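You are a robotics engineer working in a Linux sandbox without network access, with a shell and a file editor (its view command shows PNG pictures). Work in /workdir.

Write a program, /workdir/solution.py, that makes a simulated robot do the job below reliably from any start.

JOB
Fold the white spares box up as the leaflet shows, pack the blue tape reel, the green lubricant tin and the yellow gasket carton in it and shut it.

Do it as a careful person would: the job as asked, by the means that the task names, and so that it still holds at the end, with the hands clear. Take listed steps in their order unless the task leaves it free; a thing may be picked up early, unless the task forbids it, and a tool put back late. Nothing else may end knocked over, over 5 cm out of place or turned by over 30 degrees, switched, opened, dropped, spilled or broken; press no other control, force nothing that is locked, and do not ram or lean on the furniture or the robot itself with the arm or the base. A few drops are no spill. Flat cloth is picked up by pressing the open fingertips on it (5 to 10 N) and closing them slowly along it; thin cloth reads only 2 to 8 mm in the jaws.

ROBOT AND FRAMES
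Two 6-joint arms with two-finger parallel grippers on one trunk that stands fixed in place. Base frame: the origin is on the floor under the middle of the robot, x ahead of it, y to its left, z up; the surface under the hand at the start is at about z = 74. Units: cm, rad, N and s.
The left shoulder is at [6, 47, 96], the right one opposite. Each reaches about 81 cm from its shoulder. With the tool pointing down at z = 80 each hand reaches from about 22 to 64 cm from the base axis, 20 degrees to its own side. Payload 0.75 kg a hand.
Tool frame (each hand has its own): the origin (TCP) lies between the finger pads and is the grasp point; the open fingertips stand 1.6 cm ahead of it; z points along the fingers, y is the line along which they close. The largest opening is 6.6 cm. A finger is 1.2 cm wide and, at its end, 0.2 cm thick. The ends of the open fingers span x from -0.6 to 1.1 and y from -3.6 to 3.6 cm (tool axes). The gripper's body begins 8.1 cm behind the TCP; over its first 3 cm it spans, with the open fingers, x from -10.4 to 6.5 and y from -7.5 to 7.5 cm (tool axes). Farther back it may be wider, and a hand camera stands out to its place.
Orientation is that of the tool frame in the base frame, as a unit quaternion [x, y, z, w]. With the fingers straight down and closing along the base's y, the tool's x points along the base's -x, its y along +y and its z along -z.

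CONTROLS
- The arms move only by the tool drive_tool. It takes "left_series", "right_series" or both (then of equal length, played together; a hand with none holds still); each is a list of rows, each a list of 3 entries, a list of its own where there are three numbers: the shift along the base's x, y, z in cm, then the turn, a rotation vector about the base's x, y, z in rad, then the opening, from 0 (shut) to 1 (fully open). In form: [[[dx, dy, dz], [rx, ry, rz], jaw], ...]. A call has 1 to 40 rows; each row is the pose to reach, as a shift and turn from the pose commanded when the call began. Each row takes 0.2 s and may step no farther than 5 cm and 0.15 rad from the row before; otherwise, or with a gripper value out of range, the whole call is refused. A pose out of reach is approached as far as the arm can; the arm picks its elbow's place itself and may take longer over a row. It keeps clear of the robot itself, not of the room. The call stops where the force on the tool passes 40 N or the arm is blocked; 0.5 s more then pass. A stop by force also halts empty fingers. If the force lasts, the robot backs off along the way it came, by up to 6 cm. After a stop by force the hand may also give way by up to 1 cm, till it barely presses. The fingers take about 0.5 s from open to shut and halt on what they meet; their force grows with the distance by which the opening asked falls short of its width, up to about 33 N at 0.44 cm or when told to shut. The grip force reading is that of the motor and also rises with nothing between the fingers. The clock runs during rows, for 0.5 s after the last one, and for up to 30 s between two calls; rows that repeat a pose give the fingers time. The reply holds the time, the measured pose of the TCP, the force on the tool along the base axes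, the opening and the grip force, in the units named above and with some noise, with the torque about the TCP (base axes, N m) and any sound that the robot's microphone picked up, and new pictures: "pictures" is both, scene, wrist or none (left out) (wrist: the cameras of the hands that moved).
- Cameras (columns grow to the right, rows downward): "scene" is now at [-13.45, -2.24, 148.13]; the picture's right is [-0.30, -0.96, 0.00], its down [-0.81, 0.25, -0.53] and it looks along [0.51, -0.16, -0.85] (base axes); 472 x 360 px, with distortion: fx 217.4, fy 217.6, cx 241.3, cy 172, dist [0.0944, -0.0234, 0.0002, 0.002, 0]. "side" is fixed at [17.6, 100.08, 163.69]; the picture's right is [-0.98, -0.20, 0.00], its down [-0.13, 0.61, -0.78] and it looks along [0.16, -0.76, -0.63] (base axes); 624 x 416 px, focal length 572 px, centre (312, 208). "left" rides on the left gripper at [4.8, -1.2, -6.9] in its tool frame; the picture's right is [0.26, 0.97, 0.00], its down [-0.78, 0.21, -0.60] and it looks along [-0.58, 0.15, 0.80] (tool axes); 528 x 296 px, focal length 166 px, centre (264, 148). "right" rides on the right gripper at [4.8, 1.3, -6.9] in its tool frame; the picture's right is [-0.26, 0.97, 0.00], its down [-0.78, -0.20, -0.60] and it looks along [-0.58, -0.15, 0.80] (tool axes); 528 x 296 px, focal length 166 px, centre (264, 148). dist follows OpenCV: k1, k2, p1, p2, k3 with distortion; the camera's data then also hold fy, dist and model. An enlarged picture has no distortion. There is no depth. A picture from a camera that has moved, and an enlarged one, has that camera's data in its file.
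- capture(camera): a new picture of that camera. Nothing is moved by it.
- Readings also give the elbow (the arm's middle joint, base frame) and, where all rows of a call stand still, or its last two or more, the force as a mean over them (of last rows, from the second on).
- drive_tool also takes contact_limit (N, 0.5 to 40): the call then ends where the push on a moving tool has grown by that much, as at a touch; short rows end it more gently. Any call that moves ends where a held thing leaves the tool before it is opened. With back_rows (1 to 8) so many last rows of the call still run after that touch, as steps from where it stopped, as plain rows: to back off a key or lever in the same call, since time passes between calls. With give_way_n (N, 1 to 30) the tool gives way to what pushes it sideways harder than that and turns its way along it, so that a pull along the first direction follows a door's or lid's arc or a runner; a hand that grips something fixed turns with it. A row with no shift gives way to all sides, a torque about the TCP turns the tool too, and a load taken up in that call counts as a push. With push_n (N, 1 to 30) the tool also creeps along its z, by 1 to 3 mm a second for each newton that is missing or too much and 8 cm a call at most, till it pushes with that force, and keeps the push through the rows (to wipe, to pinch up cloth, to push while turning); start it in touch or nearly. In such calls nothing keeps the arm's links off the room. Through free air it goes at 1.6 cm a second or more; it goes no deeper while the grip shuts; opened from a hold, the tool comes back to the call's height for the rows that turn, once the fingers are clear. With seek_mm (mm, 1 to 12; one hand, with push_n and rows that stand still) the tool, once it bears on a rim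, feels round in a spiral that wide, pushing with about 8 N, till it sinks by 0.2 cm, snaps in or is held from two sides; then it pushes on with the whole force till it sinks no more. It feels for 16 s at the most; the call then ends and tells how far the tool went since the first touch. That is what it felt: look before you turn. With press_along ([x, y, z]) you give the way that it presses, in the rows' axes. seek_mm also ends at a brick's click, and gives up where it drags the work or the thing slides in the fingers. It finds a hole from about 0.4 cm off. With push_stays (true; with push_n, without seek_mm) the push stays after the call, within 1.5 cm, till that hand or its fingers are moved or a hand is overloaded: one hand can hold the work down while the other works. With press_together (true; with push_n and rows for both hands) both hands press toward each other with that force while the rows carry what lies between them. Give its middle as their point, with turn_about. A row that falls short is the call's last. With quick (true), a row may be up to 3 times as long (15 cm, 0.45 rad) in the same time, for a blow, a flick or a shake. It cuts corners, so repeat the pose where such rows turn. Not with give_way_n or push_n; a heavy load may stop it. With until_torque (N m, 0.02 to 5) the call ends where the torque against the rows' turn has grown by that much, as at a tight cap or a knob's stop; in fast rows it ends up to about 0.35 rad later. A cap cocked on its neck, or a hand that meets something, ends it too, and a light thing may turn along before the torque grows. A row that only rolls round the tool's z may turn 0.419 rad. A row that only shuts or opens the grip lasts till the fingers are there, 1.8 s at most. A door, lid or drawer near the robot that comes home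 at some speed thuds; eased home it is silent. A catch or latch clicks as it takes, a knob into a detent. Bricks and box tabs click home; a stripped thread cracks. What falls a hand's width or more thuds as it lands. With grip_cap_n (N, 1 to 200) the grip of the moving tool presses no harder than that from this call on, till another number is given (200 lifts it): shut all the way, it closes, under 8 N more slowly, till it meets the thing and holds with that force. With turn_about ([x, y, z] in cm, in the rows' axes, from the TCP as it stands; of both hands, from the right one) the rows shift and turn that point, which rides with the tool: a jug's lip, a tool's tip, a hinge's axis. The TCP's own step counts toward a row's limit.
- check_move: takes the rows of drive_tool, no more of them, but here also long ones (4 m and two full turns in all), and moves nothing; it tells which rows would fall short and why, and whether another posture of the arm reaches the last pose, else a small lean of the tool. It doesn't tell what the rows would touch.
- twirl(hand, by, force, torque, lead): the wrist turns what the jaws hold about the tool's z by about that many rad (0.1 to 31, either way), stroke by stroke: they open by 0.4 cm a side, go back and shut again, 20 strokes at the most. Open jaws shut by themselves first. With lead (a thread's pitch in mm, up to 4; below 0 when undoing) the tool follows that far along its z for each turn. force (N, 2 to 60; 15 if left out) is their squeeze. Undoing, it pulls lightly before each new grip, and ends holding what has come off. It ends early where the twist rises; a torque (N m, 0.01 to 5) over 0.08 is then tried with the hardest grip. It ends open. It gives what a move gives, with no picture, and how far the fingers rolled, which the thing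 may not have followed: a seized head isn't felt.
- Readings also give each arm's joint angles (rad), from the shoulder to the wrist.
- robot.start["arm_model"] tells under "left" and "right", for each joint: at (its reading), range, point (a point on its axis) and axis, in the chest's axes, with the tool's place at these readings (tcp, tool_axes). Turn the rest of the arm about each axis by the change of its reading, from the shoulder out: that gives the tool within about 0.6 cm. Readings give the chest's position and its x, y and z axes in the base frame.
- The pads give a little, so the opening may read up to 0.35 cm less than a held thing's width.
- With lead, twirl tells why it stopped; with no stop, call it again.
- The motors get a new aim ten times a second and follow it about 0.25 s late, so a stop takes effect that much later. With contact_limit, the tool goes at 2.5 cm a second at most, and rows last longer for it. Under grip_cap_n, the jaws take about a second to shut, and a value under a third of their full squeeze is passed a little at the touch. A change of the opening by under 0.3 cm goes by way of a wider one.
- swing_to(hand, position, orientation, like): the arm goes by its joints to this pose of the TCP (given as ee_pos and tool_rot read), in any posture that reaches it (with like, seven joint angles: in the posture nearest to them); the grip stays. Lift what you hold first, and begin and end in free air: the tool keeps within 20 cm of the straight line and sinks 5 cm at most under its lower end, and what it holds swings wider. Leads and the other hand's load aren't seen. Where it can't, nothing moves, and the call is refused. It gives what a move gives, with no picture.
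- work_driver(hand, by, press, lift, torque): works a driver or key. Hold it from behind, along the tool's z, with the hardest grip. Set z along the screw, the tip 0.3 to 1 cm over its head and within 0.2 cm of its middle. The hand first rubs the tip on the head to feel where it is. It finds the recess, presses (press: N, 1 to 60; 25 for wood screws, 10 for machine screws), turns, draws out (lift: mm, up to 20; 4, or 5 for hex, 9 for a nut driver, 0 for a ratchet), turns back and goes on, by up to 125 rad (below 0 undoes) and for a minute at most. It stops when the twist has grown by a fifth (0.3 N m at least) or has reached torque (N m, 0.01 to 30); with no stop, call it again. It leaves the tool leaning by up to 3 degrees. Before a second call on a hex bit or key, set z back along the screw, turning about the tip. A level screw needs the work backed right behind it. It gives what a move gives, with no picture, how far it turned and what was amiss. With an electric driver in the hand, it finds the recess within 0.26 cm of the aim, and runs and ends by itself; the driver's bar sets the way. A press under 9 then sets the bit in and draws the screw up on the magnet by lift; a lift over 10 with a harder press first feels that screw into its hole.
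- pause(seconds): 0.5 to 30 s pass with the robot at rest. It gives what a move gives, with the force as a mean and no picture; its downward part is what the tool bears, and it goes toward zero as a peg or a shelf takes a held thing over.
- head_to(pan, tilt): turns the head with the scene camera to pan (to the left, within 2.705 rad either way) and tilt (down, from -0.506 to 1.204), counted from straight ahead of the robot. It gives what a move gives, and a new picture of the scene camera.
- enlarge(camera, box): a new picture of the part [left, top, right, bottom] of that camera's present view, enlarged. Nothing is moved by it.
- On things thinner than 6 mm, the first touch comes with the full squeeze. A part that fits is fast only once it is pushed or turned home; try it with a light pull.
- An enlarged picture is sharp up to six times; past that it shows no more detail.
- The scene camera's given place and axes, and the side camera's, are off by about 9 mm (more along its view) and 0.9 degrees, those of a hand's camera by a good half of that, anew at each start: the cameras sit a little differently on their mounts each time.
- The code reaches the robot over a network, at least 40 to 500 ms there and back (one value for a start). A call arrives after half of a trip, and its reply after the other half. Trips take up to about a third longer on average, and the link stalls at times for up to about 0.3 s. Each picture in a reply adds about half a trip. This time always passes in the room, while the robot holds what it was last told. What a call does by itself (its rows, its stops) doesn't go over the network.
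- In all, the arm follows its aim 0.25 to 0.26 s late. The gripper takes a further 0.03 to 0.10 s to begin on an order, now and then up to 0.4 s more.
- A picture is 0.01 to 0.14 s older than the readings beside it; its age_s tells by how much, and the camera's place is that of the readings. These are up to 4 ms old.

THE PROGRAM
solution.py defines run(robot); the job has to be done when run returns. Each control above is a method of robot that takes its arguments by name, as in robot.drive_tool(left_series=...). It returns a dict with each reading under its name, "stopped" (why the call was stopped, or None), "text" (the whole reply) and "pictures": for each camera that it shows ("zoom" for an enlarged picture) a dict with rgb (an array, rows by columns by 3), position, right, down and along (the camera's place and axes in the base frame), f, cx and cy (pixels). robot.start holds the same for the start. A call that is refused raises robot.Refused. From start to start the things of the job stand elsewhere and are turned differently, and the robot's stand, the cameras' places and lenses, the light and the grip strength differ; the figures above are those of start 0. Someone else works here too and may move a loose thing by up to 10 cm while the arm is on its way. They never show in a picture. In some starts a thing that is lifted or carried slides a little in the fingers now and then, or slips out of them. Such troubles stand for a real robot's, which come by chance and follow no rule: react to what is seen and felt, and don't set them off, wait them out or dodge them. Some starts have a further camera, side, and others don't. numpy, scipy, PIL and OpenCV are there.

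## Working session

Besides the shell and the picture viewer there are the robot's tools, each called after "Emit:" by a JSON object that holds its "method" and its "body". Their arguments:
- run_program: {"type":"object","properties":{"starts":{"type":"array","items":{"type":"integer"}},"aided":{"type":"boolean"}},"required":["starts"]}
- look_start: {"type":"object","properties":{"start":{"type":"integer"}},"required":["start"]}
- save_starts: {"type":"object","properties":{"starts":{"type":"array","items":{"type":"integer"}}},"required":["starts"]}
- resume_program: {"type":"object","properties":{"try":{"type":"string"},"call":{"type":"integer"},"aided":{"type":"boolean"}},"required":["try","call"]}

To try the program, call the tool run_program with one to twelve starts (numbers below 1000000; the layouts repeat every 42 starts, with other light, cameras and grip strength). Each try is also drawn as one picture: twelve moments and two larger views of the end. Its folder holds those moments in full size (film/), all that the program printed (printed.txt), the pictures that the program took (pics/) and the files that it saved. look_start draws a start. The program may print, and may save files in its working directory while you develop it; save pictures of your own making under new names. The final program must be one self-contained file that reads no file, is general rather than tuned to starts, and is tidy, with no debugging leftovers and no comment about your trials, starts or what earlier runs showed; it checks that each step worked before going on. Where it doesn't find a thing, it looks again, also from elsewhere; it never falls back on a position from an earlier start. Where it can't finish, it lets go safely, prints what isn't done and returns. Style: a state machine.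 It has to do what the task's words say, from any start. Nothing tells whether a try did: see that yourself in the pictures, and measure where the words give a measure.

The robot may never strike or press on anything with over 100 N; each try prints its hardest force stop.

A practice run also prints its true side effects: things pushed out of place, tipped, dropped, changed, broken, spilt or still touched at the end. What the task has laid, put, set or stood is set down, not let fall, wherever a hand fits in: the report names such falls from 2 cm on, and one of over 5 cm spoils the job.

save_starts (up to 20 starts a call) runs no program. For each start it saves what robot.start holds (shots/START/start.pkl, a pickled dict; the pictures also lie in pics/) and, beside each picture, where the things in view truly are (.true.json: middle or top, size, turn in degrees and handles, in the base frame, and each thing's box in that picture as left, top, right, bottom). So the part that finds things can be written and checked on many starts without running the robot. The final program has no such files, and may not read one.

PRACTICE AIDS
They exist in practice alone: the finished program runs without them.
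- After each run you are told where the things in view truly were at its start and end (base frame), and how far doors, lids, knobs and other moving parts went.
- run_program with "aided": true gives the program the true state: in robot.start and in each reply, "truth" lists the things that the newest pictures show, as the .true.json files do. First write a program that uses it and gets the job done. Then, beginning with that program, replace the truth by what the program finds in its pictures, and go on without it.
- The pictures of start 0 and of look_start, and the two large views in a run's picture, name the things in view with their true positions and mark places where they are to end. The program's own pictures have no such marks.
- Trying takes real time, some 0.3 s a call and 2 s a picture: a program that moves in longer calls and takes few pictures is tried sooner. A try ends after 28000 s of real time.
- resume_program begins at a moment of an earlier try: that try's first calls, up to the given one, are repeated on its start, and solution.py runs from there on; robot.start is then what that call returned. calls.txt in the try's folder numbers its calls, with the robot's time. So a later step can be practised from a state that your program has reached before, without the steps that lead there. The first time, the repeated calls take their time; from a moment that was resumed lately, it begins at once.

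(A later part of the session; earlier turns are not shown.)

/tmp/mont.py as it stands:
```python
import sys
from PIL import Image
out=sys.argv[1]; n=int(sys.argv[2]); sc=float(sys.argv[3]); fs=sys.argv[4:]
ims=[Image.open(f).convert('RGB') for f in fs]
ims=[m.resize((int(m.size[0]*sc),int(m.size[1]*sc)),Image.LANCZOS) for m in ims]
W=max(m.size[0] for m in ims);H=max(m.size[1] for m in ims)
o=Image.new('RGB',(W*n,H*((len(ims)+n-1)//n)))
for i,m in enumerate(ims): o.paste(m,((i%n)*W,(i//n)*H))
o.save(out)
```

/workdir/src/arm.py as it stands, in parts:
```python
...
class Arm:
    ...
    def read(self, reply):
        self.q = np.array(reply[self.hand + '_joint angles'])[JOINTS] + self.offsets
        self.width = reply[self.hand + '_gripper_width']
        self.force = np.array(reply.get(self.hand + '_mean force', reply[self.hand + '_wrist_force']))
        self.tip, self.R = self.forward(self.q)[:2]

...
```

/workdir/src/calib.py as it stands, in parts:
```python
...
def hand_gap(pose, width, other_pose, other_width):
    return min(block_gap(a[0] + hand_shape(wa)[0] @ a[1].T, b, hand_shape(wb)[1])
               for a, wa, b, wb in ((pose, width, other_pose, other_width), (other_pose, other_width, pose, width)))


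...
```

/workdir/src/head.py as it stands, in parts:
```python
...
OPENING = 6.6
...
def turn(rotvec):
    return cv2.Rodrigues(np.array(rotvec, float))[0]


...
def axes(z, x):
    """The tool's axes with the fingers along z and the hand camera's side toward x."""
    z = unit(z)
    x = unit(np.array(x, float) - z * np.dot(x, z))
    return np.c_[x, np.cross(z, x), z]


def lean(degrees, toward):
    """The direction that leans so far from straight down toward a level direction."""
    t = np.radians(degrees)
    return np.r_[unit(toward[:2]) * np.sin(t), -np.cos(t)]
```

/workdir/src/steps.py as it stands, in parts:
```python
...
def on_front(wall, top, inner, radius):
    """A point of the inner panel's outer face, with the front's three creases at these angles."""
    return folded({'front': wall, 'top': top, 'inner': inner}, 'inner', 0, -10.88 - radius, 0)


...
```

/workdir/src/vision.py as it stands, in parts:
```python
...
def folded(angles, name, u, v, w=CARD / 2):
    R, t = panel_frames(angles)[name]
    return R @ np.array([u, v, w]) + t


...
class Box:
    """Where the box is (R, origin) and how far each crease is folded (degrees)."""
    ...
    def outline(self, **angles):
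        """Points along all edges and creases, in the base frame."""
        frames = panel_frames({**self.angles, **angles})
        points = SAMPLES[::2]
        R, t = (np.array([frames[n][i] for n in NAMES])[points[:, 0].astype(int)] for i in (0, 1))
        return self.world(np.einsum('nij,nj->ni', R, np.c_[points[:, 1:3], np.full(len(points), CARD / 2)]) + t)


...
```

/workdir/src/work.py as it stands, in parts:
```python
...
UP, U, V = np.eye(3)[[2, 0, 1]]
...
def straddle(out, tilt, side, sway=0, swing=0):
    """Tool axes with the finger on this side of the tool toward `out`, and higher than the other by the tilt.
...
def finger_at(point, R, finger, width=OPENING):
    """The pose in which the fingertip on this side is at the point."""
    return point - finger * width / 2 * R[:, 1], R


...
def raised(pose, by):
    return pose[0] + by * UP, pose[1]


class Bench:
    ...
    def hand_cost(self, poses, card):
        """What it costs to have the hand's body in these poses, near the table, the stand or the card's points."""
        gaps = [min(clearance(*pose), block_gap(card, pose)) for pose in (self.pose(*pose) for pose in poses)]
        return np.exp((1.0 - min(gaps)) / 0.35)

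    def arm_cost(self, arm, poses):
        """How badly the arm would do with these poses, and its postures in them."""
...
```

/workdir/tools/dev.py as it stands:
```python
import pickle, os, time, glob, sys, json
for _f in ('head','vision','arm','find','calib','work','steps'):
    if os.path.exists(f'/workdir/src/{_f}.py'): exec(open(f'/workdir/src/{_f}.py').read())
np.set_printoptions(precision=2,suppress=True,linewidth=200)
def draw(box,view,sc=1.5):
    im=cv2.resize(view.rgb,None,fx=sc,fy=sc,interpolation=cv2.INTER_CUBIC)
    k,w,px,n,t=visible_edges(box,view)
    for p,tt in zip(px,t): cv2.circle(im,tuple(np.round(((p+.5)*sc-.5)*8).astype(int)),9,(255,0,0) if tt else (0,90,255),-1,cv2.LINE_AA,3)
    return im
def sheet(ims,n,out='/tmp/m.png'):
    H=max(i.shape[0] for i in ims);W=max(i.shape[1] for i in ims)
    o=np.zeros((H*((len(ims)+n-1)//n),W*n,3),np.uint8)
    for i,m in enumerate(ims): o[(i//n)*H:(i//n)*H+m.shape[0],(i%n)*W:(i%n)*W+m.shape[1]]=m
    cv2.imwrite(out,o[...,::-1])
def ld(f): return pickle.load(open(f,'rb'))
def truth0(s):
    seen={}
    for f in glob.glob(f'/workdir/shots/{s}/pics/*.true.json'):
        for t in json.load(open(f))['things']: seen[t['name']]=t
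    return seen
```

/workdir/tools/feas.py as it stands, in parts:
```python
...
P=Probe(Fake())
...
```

```bash
cd /workdir; cat src/vision.py src/dbg.py
```

```text
# ---------------------------------------------------------------- the card model
# Box frame: origin on the table under the middle of the base, u to the right, v toward the lid, w up.
CARD = 0.28


def mirror(points):
    return [(-u, v) for u, v in points][::-1]


def both(points):
    return points + mirror(points)


_SIDE = [(9.15, -5.57), (13.52, -5.57), (13.52, 5.57), (9.15, 5.57)]
_EAR_B = [(9.42, 5.57), (13.37, 5.57), (13.37, 8.55), (12.32, 10.56), (9.42, 10.56)]
_EAR_F = [(9.42, -5.57), (9.42, -11.09), (12.32, -11.09), (13.37, -9.1), (13.37, -5.57)]
_WING = [(8.7, 10.8), (9.3, 10.9), (10.0, 11.3), (11.0, 12.45), (12.25, 14.6), (12.25, 18.92), (8.7, 20.27)]
# name: (parent, a point of the crease, its axis, outline)
PANELS = {
    'base': (None, (0, 0), (1, 0), both([(9.15, -5.91), (9.15, 5.91)])),
    'sideR': ('base', (9.15, 0), (0, -1), _SIDE),
    'sideL': ('base', (-9.15, 0), (0, 1), mirror(_SIDE)),
    'earBR': ('sideR', (11, 5.57), (1, 0), _EAR_B),
    'earBL': ('sideL', (-11, 5.57), (1, 0), mirror(_EAR_B)),
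    'earFR': ('sideR', (11, -5.57), (-1, 0), _EAR_F),
    'earFL': ('sideL', (-11, -5.57), (-1, 0), mirror(_EAR_F)),
    'front': ('base', (0, -5.91), (-1, 0), both([(9.3, -10.22), (9.3, -5.91)])),
    'top': ('front', (0, -10.22), (-1, 0), both([(8.9, -10.88), (8.9, -10.22)])),
    'inner': ('top', (0, -10.88), (-1, 0), both([(8.7, -14.92), (8.9, -10.88)])),
    'back': ('base', (0, 5.91), (1, 0), both([(9.15, 5.91), (9.15, 10.22)])),
    'lid': ('back', (0, 10.22), (1, 0), both([(8.8, 10.22), (8.8, 21.0)])),
    'wingR': ('lid', (8.7, 15), (0, -1), _WING),
    'wingL': ('lid', (-8.7, 15), (0, 1), mirror(_WING)),
    'flap': ('lid', (0, 21.0), (1, 0), both([(8.2, 21.0), (7.1, 24.45)])),
}
NAMES = list(PANELS)
HINGES = NAMES[1:]


def lineage(name):
    return [] if name == 'base' else lineage(PANELS[name][0]) + [name]


def panel_frames(angles):
    """For each panel the turn and shift that carry its flat points to the folded box (angles in degrees)."""
    frames = {'base': (np.eye(3), np.zeros(3))}
    for name in HINGES:
        parent, point, axis, _ = PANELS[name]
        R0, t0 = frames[parent]
        pivot = np.array([*point, CARD / 2])
        R = turn(np.array([*axis, 0.0]) * np.radians(angles.get(name, 0.0)))
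        frames[name] = (R0 @ R, t0 + R0 @ (pivot - R @ pivot))
    return frames


def folded(angles, name, u, v, w=CARD / 2):
    R, t = panel_frames(angles)[name]
    return R @ np.array([u, v, w]) + t


def _outline_samples(spacing=0.5):
    rows = []
    for k, name in enumerate(NAMES):
        poly = np.array(PANELS[name][3], float)
        for a, b in zip(poly, np.roll(poly, -1, 0)):
            length = np.linalg.norm(b - a)
            n = int(length / spacing)
            for s in (np.arange(n) + 0.5) / max(n, 1):
                p, d = a + s * (b - a), (b - a) / length
                if name == 'inner' and p[1] < -14.9 and 3.1 < abs(p[0]) < 6.9:
                    if not 3.7 < abs(p[0]) < 6.3:
                        continue
                    p = p - [0, 0.33]
                rows.append([k, *p, *d])
    return np.array(rows)


def _half_planes(name):
    poly = cv2.convexHull(np.array(PANELS[name][3], np.float32))[:, 0].astype(float)
    d = np.roll(poly, -1, 0) - poly
    normal = np.c_[d[:, 1], -d[:, 0]] / np.linalg.norm(d, axis=1)[:, None]
    return normal, np.sum(normal * poly, 1)


SAMPLES = _outline_samples()
HALF_PLANES = [_half_planes(name) for name in NAMES]
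MOVED_BY = np.array([[h in lineage(name) for h in HINGES] for name in NAMES])


def ray_hits(frames, eye, points):
    """Per point and panel, where the ray from the eye meets it (1 is at the point); inf where it misses."""
    out = np.full((len(points), len(NAMES)), np.inf)
    for k, name in enumerate(NAMES):
        R, t = frames[name]
        e, d = R.T @ (eye - t), (points - eye) @ R
        s = (CARD / 2 - e[2]) / np.where(np.abs(d[:, 2]) < 1e-9, 1e-9, d[:, 2])
        normal, offset = HALF_PLANES[k]
        inside = np.all((e[:2] + s[:, None] * d[:, :2]) @ normal.T < offset + 0.05, 1) & (s > 0)
        out[inside, k] = s[inside]
    return out


# ---------------------------------------------------------------- cameras
class View:
    """A picture with its camera. A fit may move the camera about `pivot`, as far as `slack` (cm, rad) allows."""

    def __init__(self, pic, slack=(1e-3, 1e-5), pivot=None):
        self.rgb = np.asarray(pic['rgb'])
        self.R = Rot.from_matrix(np.c_[pic['right'], pic['down'], pic['along']]).as_matrix()
        self.eye = np.array(pic['position'], float)
        self.f = np.array([pic['f'], pic.get('fy', pic['f'])])
        self.c = np.array([pic['cx'], pic['cy']]) - 0.5
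        self.dist = pic.get('dist')
        self.slack = slack
        self.pivot = self.eye.copy() if pivot is None else np.array(pivot, float)
        self.twist = np.zeros(6)
        log = np.log(self.rgb.astype(np.float32) + 6)
        self.light = cv2.GaussianBlur((log[..., 1] + log[..., 2]) / 2, (0, 0), 0.7)
        self.brown = cv2.GaussianBlur(log[..., 0] - log[..., 2], (0, 0), 1.0)
        self.white = np.percentile(self.light[::2, ::2], 97)
        self.tint = np.median(self.brown[self.light > self.white - 0.35])
        robot = ((self.light < self.white - 1.0) & (self.brown < self.tint + 0.2)).astype(np.uint8)
        robot = cv2.morphologyEx(robot, cv2.MORPH_OPEN, np.ones((7, 7), np.uint8))
        self.hidden = cv2.dilate(robot, np.ones((5, 5), np.uint8)).astype(np.float32)

    def pose(self):
        R = turn(self.twist[3:])
        return R @ self.R, self.pivot + self.twist[:3] + R @ (self.eye - self.pivot)

    def project(self, points):
        R, eye = self.pose()
        d = (np.asarray(points, float) - eye) @ R
        z = np.maximum(d[..., 2], 1e-3)
        x, y = d[..., 0] / z, d[..., 1] / z
        if self.dist is not None:
            k1, k2, p1, p2, k3 = self.dist
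            r = np.minimum(x * x + y * y, 3.0)
            g = 1 + r * (k1 + r * (k2 + r * k3))
            x, y = x * g + 2 * p1 * x * y + p2 * (r + 2 * x * x), y * g + p1 * (r + 2 * y * y) + 2 * p2 * x * y
        return np.stack([x, y], -1) * self.f + self.c

    def sample(self, image, px):
        px = px.astype(np.float32)
        return cv2.remap(image, px[..., 0], px[..., 1], cv2.INTER_LINEAR, borderMode=cv2.BORDER_REPLICATE)

    def inside(self, px, margin=2):
        h, w = self.rgb.shape[:2]
        return (px[..., 0] > margin) & (px[..., 0] < w - 1 - margin) & (px[..., 1] > margin) & (px[..., 1] < h - 1 - margin)


class Box:
    """Where the box is (R, origin) and how far each crease is folded (degrees)."""

    def __init__(self, origin, yaw, angles=None):
        self.origin = np.array(origin, float)
        self.R = turn([0, 0, yaw])
        self.angles = {h: 0.0 for h in HINGES}
        self.angles.update(angles or {})

    def copy(self):
        other = Box(self.origin, 0, self.angles)
        other.R = self.R.copy()
        return other

    @property
    def yaw(self):
        return np.arctan2(self.R[1, 0], self.R[0, 0])

    def world(self, p):
        return np.asarray(p, float) @ self.R.T + self.origin

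    def local(self, p):
        return (np.asarray(p, float) - self.origin) @ self.R

    def outline(self, **angles):
        """Points along all edges and creases, in the base frame."""
        frames = panel_frames({**self.angles, **angles})
        points = SAMPLES[::2]
        R, t = (np.array([frames[n][i] for n in NAMES])[points[:, 0].astype(int)] for i in (0, 1))
        return self.world(np.einsum('nij,nj->ni', R, np.c_[points[:, 1:3], np.full(len(points), CARD / 2)]) + t)


def visible_edges(box, view):
    """The outline points that the view shows: panel, place, pixel, outward pixel normal, and whether table lies beyond."""
    frames = panel_frames(box.angles)
    eye = box.local(view.pose()[1])
    k = SAMPLES[:, 0].astype(int)
    R = np.array([frames[n][0] for n in NAMES])[k]
    t = np.array([frames[n][1] for n in NAMES])[k]
    mid = np.einsum('nij,nj->ni', R, np.c_[SAMPLES[:, 1:3], np.full(len(k), CARD / 2)]) + t
    along = np.einsum('nij,nj->ni', R[:, :, :2], SAMPLES[:, 3:5])
    ray = eye - mid
    ray /= np.linalg.norm(ray, axis=1)[:, None]
    facing = np.sum(R[:, :, 2] * ray, 1)
    point = mid + R[:, :, 2] * (np.sign(facing) * CARD / 2)[:, None]
    out = np.cross(along, ray) * np.sign(facing)[:, None]
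    out /= np.linalg.norm(out, axis=1)[:, None] + 1e-9
    rows = np.arange(len(k))
    span = np.linalg.norm(eye - mid, axis=1)
    hits = ray_hits(frames, eye, mid - 0.1 * out)
    hits[rows, k] = np.inf
    seen = (hits.min(1) > 1 - 0.12 / span) & (np.abs(facing) > 0.15)
    beyond = (ray_hits(frames, eye, mid + 0.45 * out).min(1) - 1) * span
    near = (ray_hits(frames, eye, mid + 0.15 * out).min(1) - 1) * span
    table = np.isinf(beyond) & np.isinf(near)
    seen &= table | (np.minimum(beyond, near) > 1.2)
    world = box.world(point)
    px = view.project(world)
    normal = view.project(box.world(point + 0.05 * out)) - px
    tangent = view.project(box.world(point + 0.05 * along)) - px
    tangent /= np.linalg.norm(tangent, axis=1)[:, None] + 1e-9
    normal -= tangent * np.sum(normal * tangent, 1)[:, None]
    normal /= np.linalg.norm(normal, axis=1)[:, None] + 1e-9
    seen &= view.inside(px) & ((world - view.pose()[1]) @ view.pose()[0][:, 2] > 2)
    seen &= view.sample(view.hidden, px[None])[0] < 0.5
    return k[seen], world[seen], px[seen], normal[seen], table[seen]


def edge_scores(view, px, normal, table, steps):
    """How much each step along the normal looks like the card's edge (0 to 1)."""
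    pad = 4
    s = np.arange(steps[0] - pad, steps[-1] + pad + 1)
    line = px[:, None] + s[None, :, None] * normal[:, None]
    light, brown = view.sample(view.light, line), view.sample(view.brown, line)
    n = len(steps)

    def at(a, d):
        return a[:, pad + d:pad + d + n]

    drop = at(light, -1) - at(light, 1)
    wide = at(light, -3) - at(light, 3)
    browner = np.maximum(at(brown, 3), at(brown, 4)) - at(brown, -3)
    on_table = np.clip(wide / 0.4, 0, 1) * np.clip((browner - 0.08) / 0.15, 0, 1) * np.clip(drop / 0.3, 0, 1)
    pale = np.minimum(at(light, -4), at(light, 4)) > view.white - 0.95
    on_card = 0.6 * np.clip((np.abs(drop) - 0.02) / 0.1, 0, 1) * pale * (np.abs(browner) < 0.25)
    strength = np.where(table[:, None], drop, np.abs(drop))
    left, right = np.roll(strength, 1, 1), np.roll(strength, -1, 1)
    peak = (strength >= left) & (strength > right)
    peak[:, [0, -1]] = False
    shift = np.clip(0.5 * (left - right) / np.minimum(left + right - 2 * strength, -1e-6), -0.5, 0.5)
    score = np.where(table[:, None], on_table, on_card) * peak * view.inside(line[:, pad:pad + n])
    return score, steps + shift


def fit(box, views, pose_slack=(1e-3, 1e-3, 1e-3, 1e-5, 1e-5, 1e-5), angle_slack=None, reach=1.5, rounds=14):
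    """Moves the box, its creases and the cameras till the model's edges lie on those in the pictures.

    Returns the share of the edge points that found an edge, their number, and the covariance of the unknowns."""
    free = list(angle_slack or {})
    nb = 6 + len(free)
    sigma = np.concatenate([pose_slack, np.radians([angle_slack[h] for h in free])]
                           + [np.repeat(v.slack, 3) if len(v.slack) == 2 else v.slack for v in views])
    x = np.concatenate([np.zeros(nb)] + [v.twist for v in views])
    columns = [HINGES.index(h) for h in free]
    for step in range(rounds):
        width = max(reach * 0.68 ** step, 0.03)
        H, g = np.diag(1 / sigma ** 2), -x / sigma ** 2
        frames = panel_frames(box.angles)
        found = total = 0
        for i, view in enumerate(views):
            k, world, px, normal, table = visible_edges(box, view)
            if len(k) == 0:
                continue
            grad = np.stack([np.sum((view.project(world + 0.01 * e) - px) * normal, 1) for e in np.eye(3)], 1) / 0.01
            spread = np.maximum(width * np.linalg.norm(grad, axis=1), 0.7)
            far = int(min(3 * spread.max(), 70)) + 2
            score, offset = edge_scores(view, px, normal, table, np.arange(-far, far + 1))
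            like = score * np.exp(-0.5 * (offset / spread[:, None]) ** 2)
            mass = like.sum(1)
            residual = (like * offset).sum(1) / (mass + 1e-9)
            weight = mass / (mass + 0.15) / (spread ** 2 + 0.5) * 0.4
            J = np.zeros((len(k), len(x)))
            J[:, :3], J[:, 3:6] = grad, np.cross(world - box.origin, grad)
            for j, h in enumerate(free):
                R, t = frames[h]
                pivot, axis = box.world(R @ [*PANELS[h][1], CARD / 2] + t), box.R @ R @ [*PANELS[h][2], 0]
                J[:, 6 + j] = np.cross(world - pivot, grad) @ axis * MOVED_BY[k, columns[j]]
            c = nb + 6 * i
            J[:, c:c + 3], J[:, c + 3:c + 6] = -grad, -np.cross(world - view.pivot - view.twist[:3], grad)
            H += J.T @ (J * weight[:, None])
            g += J.T @ (weight * residual)
            found += np.sum(mass > 0.2)
            total += len(k)
        d = np.linalg.solve(H, g)
        x += d
        box.origin = box.origin + d[:3]
        box.R = turn(d[3:6]) @ box.R
        for j, h in enumerate(free):
            box.angles[h] += np.degrees(d[6 + j])
        for i, view in enumerate(views):
            view.twist = x[nb + 6 * i:nb + 6 * i + 6].copy()
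    return found / max(total, 1), found, np.linalg.inv(H)


import pickle, os
np.set_printoptions(precision=2,suppress=True,linewidth=200)
def save(o,n): pickle.dump(o,open(n+'.pkl','wb'))
def truth(r):
    t=r.get('truth') or []
    return {x['name']:x for x in (t['things'] if isinstance(t,dict) else t)}
class Dev(Job):
    shown={}; watch=()
    def setup(s):
        key='/workdir/cache/'+'_'.join(str(v) for v in s.robot.start['right_ee_pos'])+'.pkl'
        s.cams=dict(s.robot.start['pictures']); s.T={}; s.now={}
        if not os.path.exists(key):
            s.calibrate()
            pickle.dump(([(a.offsets,a.mount) for a in (s.left,s.right)],s.cal.scene,s.box.origin,s.box.yaw,s.cal.fingers),open(key,'wb'))
        else:
            A,sc,o,yaw,fi=pickle.load(open(key,'rb'))
            for a,(off,m) in zip((s.left,s.right),A): a.offsets,a.mount=off,m; a.read(s.robot.start); a.restart()
            s.scene=View(s.rig.take(s.robot.head_to(pan=0.25,tilt=0.95))['pictures']['scene'])
            s.box=Box(o,yaw); s.cal=Calibration(s.rig,s.box,None); s.cal.scene=sc; s.cal.fingers=fi
        s.off=s.box.origin-np.r_[truth(s.robot.start)['white spares box']['centre'][:2],s.box.origin[2]] if truth(s.robot.start) else 0
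        print('box',s.off,s.box.origin,np.degrees(s.box.yaw).round(1))
    def log(s,a,m=''):
        print(m,a.hand[0],*([s.tip(a,-1),s.tip(a,1)] if a.width>0.7 else [s.tip(a)]),'goal',s.box.local(a.forward(a.goal)[0]),'F',(s.box.R.T@a.force).round(0),'w',a.width,'ff',s.rig.reply[a.hand+'_finger_force'])
    def see(s,at=(0,0,2),rad=16,cam='side'):
        v=View(s.cams[cam]) if cam=='side' else s.scene
        P=s.box.world(at); q=v.project(P); w=v.f[0]*rad/((P-v.eye)@v.R[:,2]); H,W=v.rgb.shape[:2]; h=w*H/W
        x=np.clip(q[0],w,W-w); y=np.clip(q[1],h,H-h)
        r=s.robot.enlarge(camera=cam,box=[int(x-w),int(y-h),int(x+w),int(y+h)]); s.tell(r); return r
    def tell(s,r):
        T=truth(r); s.T.update(T); b=T.get('white spares box')
        now={SHORT[n[17:]]:t['now'] for n,t in T.items() if 'now' in t and 'spares' in n}; s.now.update(now)
        if T: print('   see',b and (b['centre'],b['yaw'],b['tilt']),' '.join(f'{k} {now[k]:.{int(k in s.watch)}f}' for k in HINGES if k in now and abs(now[k])>0.6 and (k in s.watch or abs(now[k]-s.shown.get(k,0))>1.5)))
        s.shown.update({k:v for k,v in now.items() if abs(v-s.shown.get(k,0))>1.5})
    def peek(s,at=(0,0,2),rad=17):
        s.see(at,rad,'side' if 'side' in s.cams else 'scene')
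    def look(s,*a,**k):
        P=s.box.world([[u,v,w] for u in(-14,14) for v in (-16,25) for w in (0,5)])
        px=s.scene.project(P); size=np.array(s.scene.rgb.shape[1::-1]); lo,hi=np.clip(px.min(0)-5,0,size-20),np.clip(px.max(0)+5,20,size)
        r=s.robot.enlarge(camera='scene',box=[int(v) for v in (*lo,*hi)]); s.tell(r); T=truth(r)
        save((s.box.origin,s.box.R,s.box.angles,s.cal.scene,r['pictures']['zoom'],T,[(a.q,a.width,a.offsets) for a in (s.left,s.right)]),f'look{s.robot.n:03d}')
        t=T['white spares box']; s.box.angles.update(s.now); fr=panel_frames(s.box.angles)
        ax=[np.arctan2(x['axis'][1],x['axis'][0])-np.arctan2(*PANELS[SHORT[n[17:]]][2][::-1]) for n,x in T.items() if 'now' in x and 'spares' in n and SHORT[n[17:]] in('back','front','sideL','sideR','lid','flap')]
        yaw=np.angle(np.mean(np.exp(1j*np.array(ax)))) if ax else np.radians(t['yaw'])
        s.box.origin=np.r_[t['centre'][:2],s.box.origin[2]]+s.off; s.box.R=turn([0,0,yaw])
SHORT={'back wall':'back','left back ear':'earBL','right back ear':'earBR','left front ear':'earFL','right front ear':'earFR','left side':'sideL','right side':'sideR','lid':'lid','left lid wing':'wingL','right lid wing':'wingR','front wall':'front','wall top':'top','inner wall':'inner','lid flap':'flap'}
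class Tap:
    def __init__(s,robot,n=0): s.r=robot; s.n=n; s.start=robot.start; s.Refused=robot.Refused
    def __getattr__(s,k):
        f=getattr(s.r,k)
        def g(**a):
            s.n+=1; r=f(**a)
            for l in r.get('text','').split('\n'):
                if any(w in l for w in ('sound','hear','click','thud')): print('   SOUND',s.n,l[:200])
            if r.get('stopped'): print('   STOP',s.n,r['stopped'][:110])
            return r
        return g
def register():
    import sys,types
    m=sys.modules['sol']=types.ModuleType('sol')
    for k,v in list(globals().items()):
        if isinstance(v,type) and v.__module__ in (__name__,'sol'): v.__module__='sol'; setattr(m,k,v)
def mark(b,name):
    t=b.robot; b.robot=b.rig.robot=None
    pickle.dump((b,t.n),open(f'/workdir/cache/ck_{name}.pkl','wb')); b.robot=b.rig.robot=t; print('== mark',name,'call',t.n)
def begin(robot,name=None,cls=None):
    register()
    if name is None:
        b=(cls or Dev)(Tap(robot)); b.setup(); return b
    b,n=pickle.load(open(f'/workdir/cache/ck_{name}.pkl','rb')); b.robot=b.rig.robot=Tap(robot,n); b.rig.take(robot.start); return b
```

Emit:
{"method": "resume_program", "body": {"try": "047_start31", "call": 276, "aided": true}}

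```text
start 31: the program crashed; ended at 718 s after 44 calls; force stops 0; side effects: spares box front is still touched; spares box inner is still touched; picture: runs/060_start31/film.png
truly, at the start (base frame, cm): white spares box middle [33.6, -0.5, 74.1], turned -74.0 degrees; blue tape reel middle [49.9, -18.2, 74.8], turned -95.0 degrees; white spares box inside top [33.7, -0.5, 74.3], turned -74.0 degrees; green lubricant tin middle [34.8, -20.5, 74.9], turned -124.0 degrees; yellow gasket carton middle [58.3, -18.8, 74.9], turned 120.0 degrees; black diffuser middle [36.1, -34.2, 75.2], turned -90.0 degrees; black diffuser middle [27.3, -34.2, 75.2], turned -90.0 degrees; black diffuser middle [44.9, -34.2, 75.2], turned -90.0 degrees; white spares box back wall middle [41.3, 1.8, 74.1], turned to -0.0 degrees (shut 90.0, open 0.0); white spares box left side middle [30.4, 10.3, 74.1], turned to 0.0 degrees (shut 90.0, open 0.0); white spares box left back ear middle [38.1, 12.6, 74.1], turned to 0.0 degrees (shut 90.0, open 0.0); cream impeller middle [36.1, -43.0, 75.0], turned -73.0 degrees; white spares box front wall middle [25.8, -2.8, 74.1], turned to -0.0 degrees (shut 90.0, open 0.0); white spares box left front ear middle [22.4, 8.0, 74.1], turned to -0.0 degrees (shut 90.0, open 0.0); white spares box wall top middle [23.4, -3.5, 74.1], turned to -0.0 degrees (shut 90.0, open 0.0); cream impeller middle [27.3, -43.0, 75.0], turned -90.0 degrees
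truly, at the end (base frame, cm): white spares box middle [32.8, 4.7, 74.1], turned 3.0 degrees; blue tape reel middle [49.9, -18.2, 74.8], turned -95.0 degrees; white spares box inside top [32.8, 4.9, 74.3], turned 3.0 degrees; green lubricant tin middle [34.8, -20.5, 74.9], turned -124.0 degrees; yellow gasket carton middle [58.3, -18.8, 74.9], turned 120.0 degrees; white spares box right front ear middle [39.6, -0.4, 76.4], turned to 91.3 degrees (shut 90.0, open 0.0); white spares box wall top middle [33.1, -1.1, 78.8], turned to 18.8 degrees (shut 90.0, open 0.0); white spares box inner wall middle [33.0, 0.5, 77.6], turned to 115.4 degrees (shut 90.0, open 0.0); white spares box front wall middle [33.1, -1.2, 76.3], turned to 89.3 degrees (shut 90.0, open 0.0); white spares box right side middle [42.0, 5.3, 76.3], turned to 87.3 degrees (shut 90.0, open 0.0); white spares box right back ear middle [39.2, 10.9, 76.4], turned to 86.0 degrees (shut 90.0, open 0.0); white spares box left front ear middle [26.4, -1.2, 76.6], turned to 89.5 degrees (shut 90.0, open 0.0); white spares box left back ear middle [25.4, 10.6, 76.5], turned to 73.9 degrees (shut 90.0, open 0.0); white spares box left side middle [23.4, 4.2, 76.3], turned to 83.8 degrees (shut 90.0, open 0.0); white spares box back wall middle [32.3, 12.8, 74.2], turned to -0.0 degrees (shut 90.0, open 0.0); white spares box lid middle [31.9, 20.3, 74.2], turned to 0.0 degrees (shut 90.0, open 0.0)
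truly, parts that move: white spares box back wall turns from 90 (shut) to 0 (open) degrees: -0 at the start, -0 to 0.2 on the way, -0 at the end; white spares box left side turns from 90 (shut) to 0 (open) degrees: 0 at the start, 0 to 83.8 on the way, 83.8 at the end; white spares box left back ear turns from 90 (shut) to 0 (open) degrees: 0 at the start, 0 to 73.9 on the way, 73.9 at the end; white spares box front wall turns from 90 (shut) to 0 (open) degrees: -0 at the start, -0 to 90.6 on the way, 89.3 at the end; white spares box left front ear turns from 90 (shut) to 0 (open) degrees: -0 at the start, -0 to 91.8 on the way, 89.5 at the end; white spares box wall top turns from 90 (shut) to 0 (open) degrees: -0 at the start, -0 to 22.6 on the way, 18.8 at the end; white spares box inner wall turns from 90 (shut) to 0 (open) degrees: 35.7 at the start, 29.5 to 115.4 on the way, 115.4 at the end; white spares box right front ear turns from 90 (shut) to 0 (open) degrees: 84.4 at the start, 84.4 to 91.3 on the way, 91.3 at the end
.]   see ([32.8, 4.4, 74.1], 2.0, 0) front 48.8 top 8.6 inner 35.7
[-6.4  3.4] [-1.7  8.6] [-6.4  3.9] [ 0. -5. -5.]   see ([32.8, 4.4, 74.1], 2.0, 0) earFR 90 earFL 90 front 90.0 top 8.6 inner 35.6
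[-8.1  2.2] [-3.4  7.2] [-8.1  2.5] [3. 1. 0.]   see ([32.8, 4.4, 74.1], 2.0, 0) front 53.2 top 8.5 inner 35.6
[-17.5   2. ] [-12.5   6.7] [-17.1   2. ] [ 6.  4. -4.]   see ([32.8, 4.4, 74.1], 2.0, 0) front 32.8 top 6.1 inner 29.5
[-11.4   6.4] [-11.7   6.6] [-14.4   3.4] [-4. -4.  3.]   see ([32.7, 4.4, 74.1], 2.0, 0) front 36.0 top 6.3 inner 29.6
[-9.4  6.4] [-9.   6.6] [-11.7   3.3] [-5. -5.  3.]   see ([32.7, 4.4, 74.1], 2.0, 0) front 51.7 top 9.3 inner 39.1
[-7.1  6.8] [-6.9  6.8] [-9.6  3.6] [-5. -5.  3.]   see ([32.7, 4.4, 74.1], 2.0, 0) front 68.0 top 10.5 inner 42.8
[-5.   6.3] [-5.3  6.3] [-8.1  3.1] [-6. -5.  5.]   see ([32.7, 4.4, 74.1], 2.0, 0) front 76.4 top 15.0 inner 58.2
[-3.8  5.3] [-3.8  5.2] [-6.6  2.5] [-6. -5.  7.]   see ([32.7, 4.4, 74.1], 2.0, 0) front 88.7 top 19.6 inner 72.7
[-3.4  4.2] [-3.7  4.1] [-6.6  2.3] [-6. -6.  8.]   see ([32.7, 4.4, 74.1], 2.0, 0) sideL 82 front 90.6 top 20.2 inner 99.2
[-3.7  3.1] [-3.5  3.3] [-6.2  2.1] [-6. -5. 11.]   see ([32.7, 4.4, 74.1], 2.0, 0) earFR 91 front 90.6 top 22.6 inner 109.0
   STOP 319 stopped in row 4 (right hand): the held thing left the tool; the commanded pose is now the measured one
 r [ 4.8  -5.87  2.04] [ 4.84 -3.19  3.12] goal [ 4.82 -4.53  2.58] F [6. 5. 2.] w 2.89 ff 3.3
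   see ([32.8, 4.7, 74.1], 3.0, 0) sideL 84 front 89.3 top 18.8 inner 115.4
Traceback (most recent call last):
  File "solution.py", line 1401, in run
    arm=b.roll(); mark(b,'pinch')
  File "solution.py", line 1237, in roll
    self.trace(arm, [pose((-1, np.array([0, v, 1.9]), slant, width, None))], ask, -2 * UP, hold=1); self.log(arm); self.peek((0, -6, 3), 12)
    ~~~~~~~~~~^^^^^^^^^^^^^^^^^^^^^^^^^^^^^^^^^^^^^^^^^^^^^^^^^^^^^^^^^^^^^^^^^^^^^^^^^^^^^^^^^^^^
  File "solution.py", line 923, in trace
    path.append(self.rig.line(arm, [self.pose(*pose)], path[-1])[-1])
                ~~~~~~~~~~~~~^^^^^^^^^^^^^^^^^^^^^^^^^^^^^^^^^^^
  File "solution.py", line 513, in line
    raise Failed(f'the {arm.hand} hand cannot reach {np.round(tip, 1)}')
sol.Failed: the right hand cannot reach [37.8 -0.8 76. ]
```

```bash
cd /workdir; head -c 1500 runs/060_start31/printed.txt; cat tools/feas.py; cat tools/p.sh tools/zm.sh; sed -n 1,75p src/calib.py
```

```text
   see ([32.8, 4.5, 74.1], 2.0, 0) sideR 87 sideL 78 earBR 86 earBL 74 earFR 84 earFL 82 front 22.1 top 8.6 inner 35.7
   pair roll the front wall right [3.9 2.5 1.3 2.9] [  4.5  -1.  -16. ] hold [-1.5   1.    0.43] [ 0.04 -0.37 -0.93] 5.0
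[-9.1  0.8] [-4.5  5.3] [-9.2  0.6] [-6. -5.  2.]   see ([32.8, 4.4, 74.1], 2.0, 0) front 22.1 top 8.6 inner 35.7
[-8.7  1.9] [-3.8  6.4] [-8.5  1.7] [ 0. -3. -6.]   see ([32.8, 4.4, 74.1], 2.0, 0) front 38.4 top 8.6 inner 35.7
[-7.7  2.9] [-3.3  6.8] [-8.1  2.2] [  1.  -2. -10.]   see ([32.8, 4.4, 74.1], 2.0, 0) front 48.8 top 8.6 inner 35.7
[-6.4  3.4] [-1.7  8.6] [-6.4  3.9] [ 0. -5. -5.]   see ([32.8, 4.4, 74.1], 2.0, 0) earFR 90 earFL 90 front 90.0 top 8.6 inner 35.6
[-8.1  2.2] [-3.4  7.2] [-8.1  2.5] [3. 1. 0.]   see ([32.8, 4.4, 74.1], 2.0, 0) front 53.2 top 8.5 inner 35.6
[-17.5   2. ] [-12.5   6.7] [-17.1   2. ] [ 6.  4. -4.]   see ([32.8, 4.4, 74.1], 2.0, 0) front 32.8 top 6.1 inner 29.5
[-11.4   6.4] [-11.7   6.6] [-14.4   3.4] [-4. -4.  3.]   see ([32.7, 4.4, 74.1], 2.0, 0) front 36.0 top 6.3 inner 29.6
[-9.4  6.4] [-9.   6.6] [-11.7   3.3] [-5. -5.  3.]   see ([32.7, 4.4, 74.1], 2.0, 0) front 51.7 top 9.3 inner 39.1
[-7.1  6.8] [-6.9  6.8] [-9.6  3.6] [-5. -5.  3.]   see ([32.7, 4.4, 74.1], 2.0, 0) front 68.0 top 10.5 inner 42.8
[-5.   6.3] [-5.3  6.3] [-8.1  3.1] [-6. -5.  5.]   see ([32.7, 4.4, 74.1], 2.0, 0) front 76.4 top 15.0 inner 58.2
[-3.8  5.3] [-3.8  5.2] [-6.6  2.5] [-6. -5.  7.]   see ([32.7, 4.4, 74.1], 2.0, 0) frexec(open('/workdir/tools/dev.py').read())
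import builtins
class Stop(Exception): pass
class Fake:
    start=ld('/workdir/shots/31/start.pkl')
class Probe(Job):
    def pair(s,*a):
        out=[]; global print
        print=lambda *x: out.append(x)
        try: Job.pair(s,*a)
        finally: print=builtins.print
        raise Stop(out[0][3][0],out[0][2][0])
    def only(s,r,what):
        r=Job.only(s,r,what); raise Stop(r[0],r[1].hand[0])
    def log(s,*a): pass
P=Probe(Fake())
def cost(f,x,y,yaw,**ang):
    P.box=Box([x,y,74.05],np.radians(yaw),ang)
    try: f(P)
    except Stop as e: return f'{e.args[0]:4.1f}{e.args[1]}'
    except Failed: return '  -  '
#!/bin/bash
d=${RUN:-$(ls -d /workdir/runs/* | sort -V | tail -1)}
sed -n "${1:-1},${2:-999}p" $d/printed.txt | sed 's/  */ /g; s/\[ /[/g; s/ \]/]/g' | cut -c1-${3:-170}
#!/bin/bash
# montage of zooms of latest run: cols scale [first last]
d=${RUN:-$(ls -d /workdir/runs/* | sort -V | tail -1)}
python3 /workdir/tools/mont.py /tmp/m.png $1 $2 $(ls $d/pics/*${PAT:-zoom}*.png | sed -n "${3:-1},${4:-99}p")


# ---------------------------------------------------------------- clearance
# The hand's body as blocks (low and high corner), from the middle of the fingertips in tool axes.
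BLOCKS = np.array([[[-2, -7.6, -12.5], [2, 7.6, -9.3]], [[2, -3, -16], [5, 3, -8.8]], [[5, -3, -16], [7.5, 3, -10]],
                   [[-10.4, -3, -16], [-2, 3, -11.5]], [[-12, -3, -17], [-10.4, 3, -13]], [[-3.5, -3.5, -24], [3.5, 3.5, -12.5]]])
STAND_EDGE, STAND_TOP = 19.5, 85.5


def block_points(blocks, spacing=2.5):
    grids = [np.meshgrid(*[np.linspace(a, b, int((b - a) / spacing) + 2) for a, b in zip(*block)]) for block in blocks]
    return np.vstack([np.reshape(grid, (3, -1)).T for grid in grids])


BODY = block_points(BLOCKS)


@cache
def finger_blocks(width):
    return np.array([[[-0.5 - 0.17 * d, min(inner, outer), -d], [0.5 + 0.17 * d, max(inner, outer), 3.1 - d]]
                     for d in (3.1, 6.2, 9.3) for side in (-1, 1)
                     for inner, outer in [(side * width / 2, side * (width / 2 + 0.2 + min(0.33 * d, 2.4)))]])


def block_gap(points, pose, blocks=BLOCKS):
    """The least distance of the points from the blocks of a hand in this pose."""
    p = (points - pose[0]) @ pose[1]
    x, y, z = (np.maximum(blocks[:, :1, i] - p[:, i], p[:, i] - blocks[:, 1:, i]) for i in range(3))
    deepest = np.maximum(np.maximum(x, y), z).min()
    return deepest if deepest < 0 else np.sqrt((np.maximum(x, 0) ** 2 + np.maximum(y, 0) ** 2 + np.maximum(z, 0) ** 2).min())


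@cache
def hand_shape(width):
    return np.vstack([BODY, block_points(finger_blocks(width), 9)]), np.vstack([BLOCKS, finger_blocks(width)])


def hand_gap(pose, width, other_pose, other_width):
    return min(block_gap(a[0] + hand_shape(wa)[0] @ a[1].T, b, hand_shape(wb)[1])
               for a, wa, b, wb in ((pose, width, other_pose, other_width), (other_pose, other_width, pose, width)))


def clearance(tip, R):
    """How far the hand's body stays from low things on the table and from the robot's own stand."""
    p = np.vstack([tip + BODY @ R.T, tip - R[:, 2] * np.array([[0], [4], [7]])])
    stand = np.maximum(p[:, 0] - STAND_EDGE, p[:, 2] - STAND_TOP)
    return min(p[:len(BODY), 2].min() - TABLE - 2.0, stand.min())


# ---------------------------------------------------------------- calibration
def camera_on_fingers(arm, pic):
    """How far the hand camera sits from its given place, told by the open fingertips' outline, and how well that fits."""
    view = View(pic)
    tip, R = arm.forward(arm.q - arm.offsets)[:2]
    points, normals = [], []
    for side in (-1, 1):
        corners = np.array([(0.92, 0.9, -2), (0.5, 0.15, 0), (0.5, 0, 0), (-0.5, 0, 0), (-1.1, 0.14, -2)])
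        corners = tip + ((corners + [0, OPENING / 2, 0]) * [1, side, 1]) @ R.T
        px = view.project(corners)
        for i in (0, 2, 3):
            normal = unit((px[i + 1] - px[i])[::-1] * [1, -1])
            normal *= np.sign(normal @ (px[i] - px.mean(0)))
            for s in np.linspace(0.1, 0.9, 7):
                points.append(corners[i] + s * (corners[i + 1] - corners[i]))
                normals.append(normal)
    points, normals = np.array(points), np.array(normals)
    best = np.zeros(3)
    for span, step, gap in ((2.1, 0.15, 6), (0.3, 0.05, 3), (0.08, 0.016, 1.2)):
        grid = best + np.stack(np.meshgrid(*[np.arange(-span, span + 1e-6, step)] * 3), -1).reshape(-1, 3)
        px = view.project(points - (grid @ R.T)[:, None])
        rise = view.sample(view.light, px + gap * normals) - view.sample(view.light, px - gap * normals)
        score = np.tanh(rise / 0.8).mean(1)
        best = grid[np.argmax(score)]
    return best, np.mean(rise[np.argmax(score)] > 0.2)
```

```bash
cd /workdir; cat tools/dev.py | head -30; cat > /tmp/t.py <<'E'
exec(open('/workdir/tools/feas.py').read())
import time
def on_wall(angle, radius): return folded({'front': angle}, 'front', 0, -5.91 - radius, 0)
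def pose(stop, offset, side, sway):
    finger, place, slant, width = stop
    return finger_at(place + offset * np.cross(UP, -V), straddle(-V, -slant, side, sway), finger * side, width)
stops=[(1,np.array([0,-15,6.5]),45,OPENING),(1,np.array([0,-12,0.8]),45,OPENING),(1,on_wall(84,3.3),45,OPENING),(-1,on_front(70,48,28,2.6),50,4.2),(-1,np.array([0,-5.1,1.9]),0,0.95)]
presses=[]
for u, slant, swing, side in product((8,6.5), (15, 25, 35), (90, 70, 50,35), (1, -1)):
    z = lean(slant, turn(UP * np.radians(swing)) @ -V)
    presses.append(((u,slant,swing,side),(np.array([-u, -5.25, 5.2]), axes(z, side * np.cross(z, UP)))))
pins=[((o,side,sw),[pose(s,o,side,sw) for s in stops]) for o,side,sw in product((4.5,6,7),(1,-1),(0,-8,8,-16))]
gap={(a,b):hand_gap(p,0.0,q[-1],1.0) for a,p in presses for b,q in pins}
for yaw in (15,0,-15,-30):
  for x in (33,36,39):
    for y in (-4,0,4):
        P.box=Box([x,y,74.05],np.radians(yaw),dict(sideL=85,sideR=85,earFL=85,earFR=85,earBL=85,earBR=85,front=22,top=9,inner=36))
        card=P.box.outline()
        pc={b:P.hand_cost(q[:-1],card)+P.arm_cost(P.right,q)[0]+(b[2]/15)**2 for b,q in pins}
        if min(pc.values())>25: continue
        pr={a:P.hand_cost([p],card)+P.arm_cost(P.left,[raised(p,4),p])[0]+3*np.cos(np.radians(a[2])) for a,p in presses}
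        best=min((pc[b]+pr[a]+np.exp((2-gap[a,b])/0.5),a,b) for a in pr for b in pc)
        print(yaw,x,y,round(best[0],1),best[1],best[2],round(pc[best[2]],1),round(pr[best[1]],1),round(gap[best[1],best[2]],1))
E
time python3 /tmp/t.py
```

```text
import pickle, os, time, glob, sys, json
for _f in ('head','vision','arm','find','calib','work','steps'):
    if os.path.exists(f'/workdir/src/{_f}.py'): exec(open(f'/workdir/src/{_f}.py').read())
np.set_printoptions(precision=2,suppress=True,linewidth=200)
def draw(box,view,sc=1.5):
    im=cv2.resize(view.rgb,None,fx=sc,fy=sc,interpolation=cv2.INTER_CUBIC)
    k,w,px,n,t=visible_edges(box,view)
    for p,tt in zip(px,t): cv2.circle(im,tuple(np.round(((p+.5)*sc-.5)*8).astype(int)),9,(255,0,0) if tt else (0,90,255),-1,cv2.LINE_AA,3)
    return im
def sheet(ims,n,out='/tmp/m.png'):
    H=max(i.shape[0] for i in ims);W=max(i.shape[1] for i in ims)
    o=np.zeros((H*((len(ims)+n-1)//n),W*n,3),np.uint8)
    for i,m in enumerate(ims): o[(i//n)*H:(i//n)*H+m.shape[0],(i%n)*W:(i%n)*W+m.shape[1]]=m
    cv2.imwrite(out,o[...,::-1])
def ld(f): return pickle.load(open(f,'rb'))
def truth0(s):
    seen={}
    for f in glob.glob(f'/workdir/shots/{s}/pics/*.true.json'):
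        for t in json.load(open(f))['things']: seen[t['name']]=t
    return seen
15 33 -4 5.9 (8, 15, 50, -1) (7, -1, -8) 1.2 4.7 4.3
15 33 0 4.1 (8, 15, 90, -1) (7, -1, 0) 1.1 2.7 2.6
15 33 4 6.1 (8, 15, 90, -1) (7, -1, 0) 3.8 2.0 2.6
15 36 -4 4.1 (6.5, 25, 35, -1) (7, -1, 0) 1.0 2.8 2.7
15 36 0 4.6 (6.5, 25, 35, -1) (7, -1, 0) 1.6 2.8 2.7
15 36 4 11.6 (8, 25, 35, -1) (7, -1, 8) 2.8 7.9 2.0
15 39 -4 3.5 (6.5, 35, 50, -1) (6, -1, 0) 1.0 2.4 3.0
15 39 0 4.3 (6.5, 35, 70, -1) (7, -1, 8) 1.7 2.1 2.4
15 39 4 15.9 (8, 35, 35, -1) (4.5, -1, 8) 2.6 3.3 0.8
0 33 -4 4.3 (8, 15, 90, -1) (7, -1, -8) 1.5 2.8 4.5
0 33 0 3.6 (8, 15, 90, -1) (7, -1, -8) 1.5 2.0 4.5
0 33 4 3.9 (8, 15, 90, -1) (7, -1, 0) 1.6 2.0 2.6
0 36 -4 4.1 (6.5, 25, 35, -1) (7, -1, -8) 1.4 2.6 3.8
0 36 0 3.6 (8, 15, 90, -1) (6, -1, -8) 1.5 2.1 3.5
0 36 4 4.9 (8, 15, 90, -1) (7, -1, 0) 2.6 2.0 2.6
0 39 -4 2.9 (6.5, 25, 70, -1) (6, -1, -8) 1.3 1.5 3.5
0 39 0 2.1 (6.5, 25, 90, -1) (7, -1, 0) 1.6 0.4 3.0
0 39 4 6.8 (8, 25, 35, -1) (7, -1, 8) 3.2 2.7 2.0
-15 33 -4 4.1 (8, 15, 90, -1) (7, -1, -8) 2.1 2.0 4.5
-15 33 0 4.2 (8, 15, 90, -1) (7, -1, -8) 2.2 2.0 4.5
-15 33 4 4.2 (8, 15, 90, -1) (7, -1, -8) 2.2 2.0 4.5
-15 36 -4 4.0 (8, 15, 90, -1) (7, -1, -8) 1.9 2.1 4.5
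-15 36 0 4.0 (8, 15, 90, -1) (7, -1, -8) 2.0 2.0 4.5
-15 36 4 4.0 (8, 15, 90, -1) (7, -1, -8) 2.0 2.0 4.5
-15 39 -4 2.3 (6.5, 15, 90, -1) (7, -1, -8) 1.8 0.4 3.0
-15 39 0 2.1 (6.5, 15, 90, -1) (7, -1, -8) 1.8 0.1 3.0
-15 39 4 4.4 (6.5, 25, 70, -1) (7, -1, 0) 2.4 1.6 2.5
-30 33 -4 5.1 (8, 15, 90, -1) (7, -1, -8) 3.1 2.0 4.5
-30 33 0 5.4 (8, 15, 90, -1) (7, -1, -8) 3.4 2.0 4.5
-30 33 4 5.6 (6.5, 15, 90, -1) (7, -1, -16) 3.6 2.0 4.7
-30 36 -4 4.9 (8, 15, 90, -1) (7, -1, -8) 2.9 2.0 4.5
-30 36 0 5.1 (8, 15, 90, -1) (7, -1, -8) 3.1 2.0 4.5
-30 36 4 5.4 (6.5, 15, 90, -1) (7, -1, -16) 3.4 2.0 4.7
-30 39 -4 3.0 (6.5, 15, 90, -1) (7, -1, -8) 2.7 0.2 3.0
-30 39 0 3.2 (6.5, 15, 90, -1) (7, -1, -8) 2.9 0.1 3.0
-30 39 4 3.3 (6.5, 15, 90, -1) (7, -1, -16) 3.1 0.1 4.7
real	0m37.114s
user	0m34.714s
sys	0m0.181s
```

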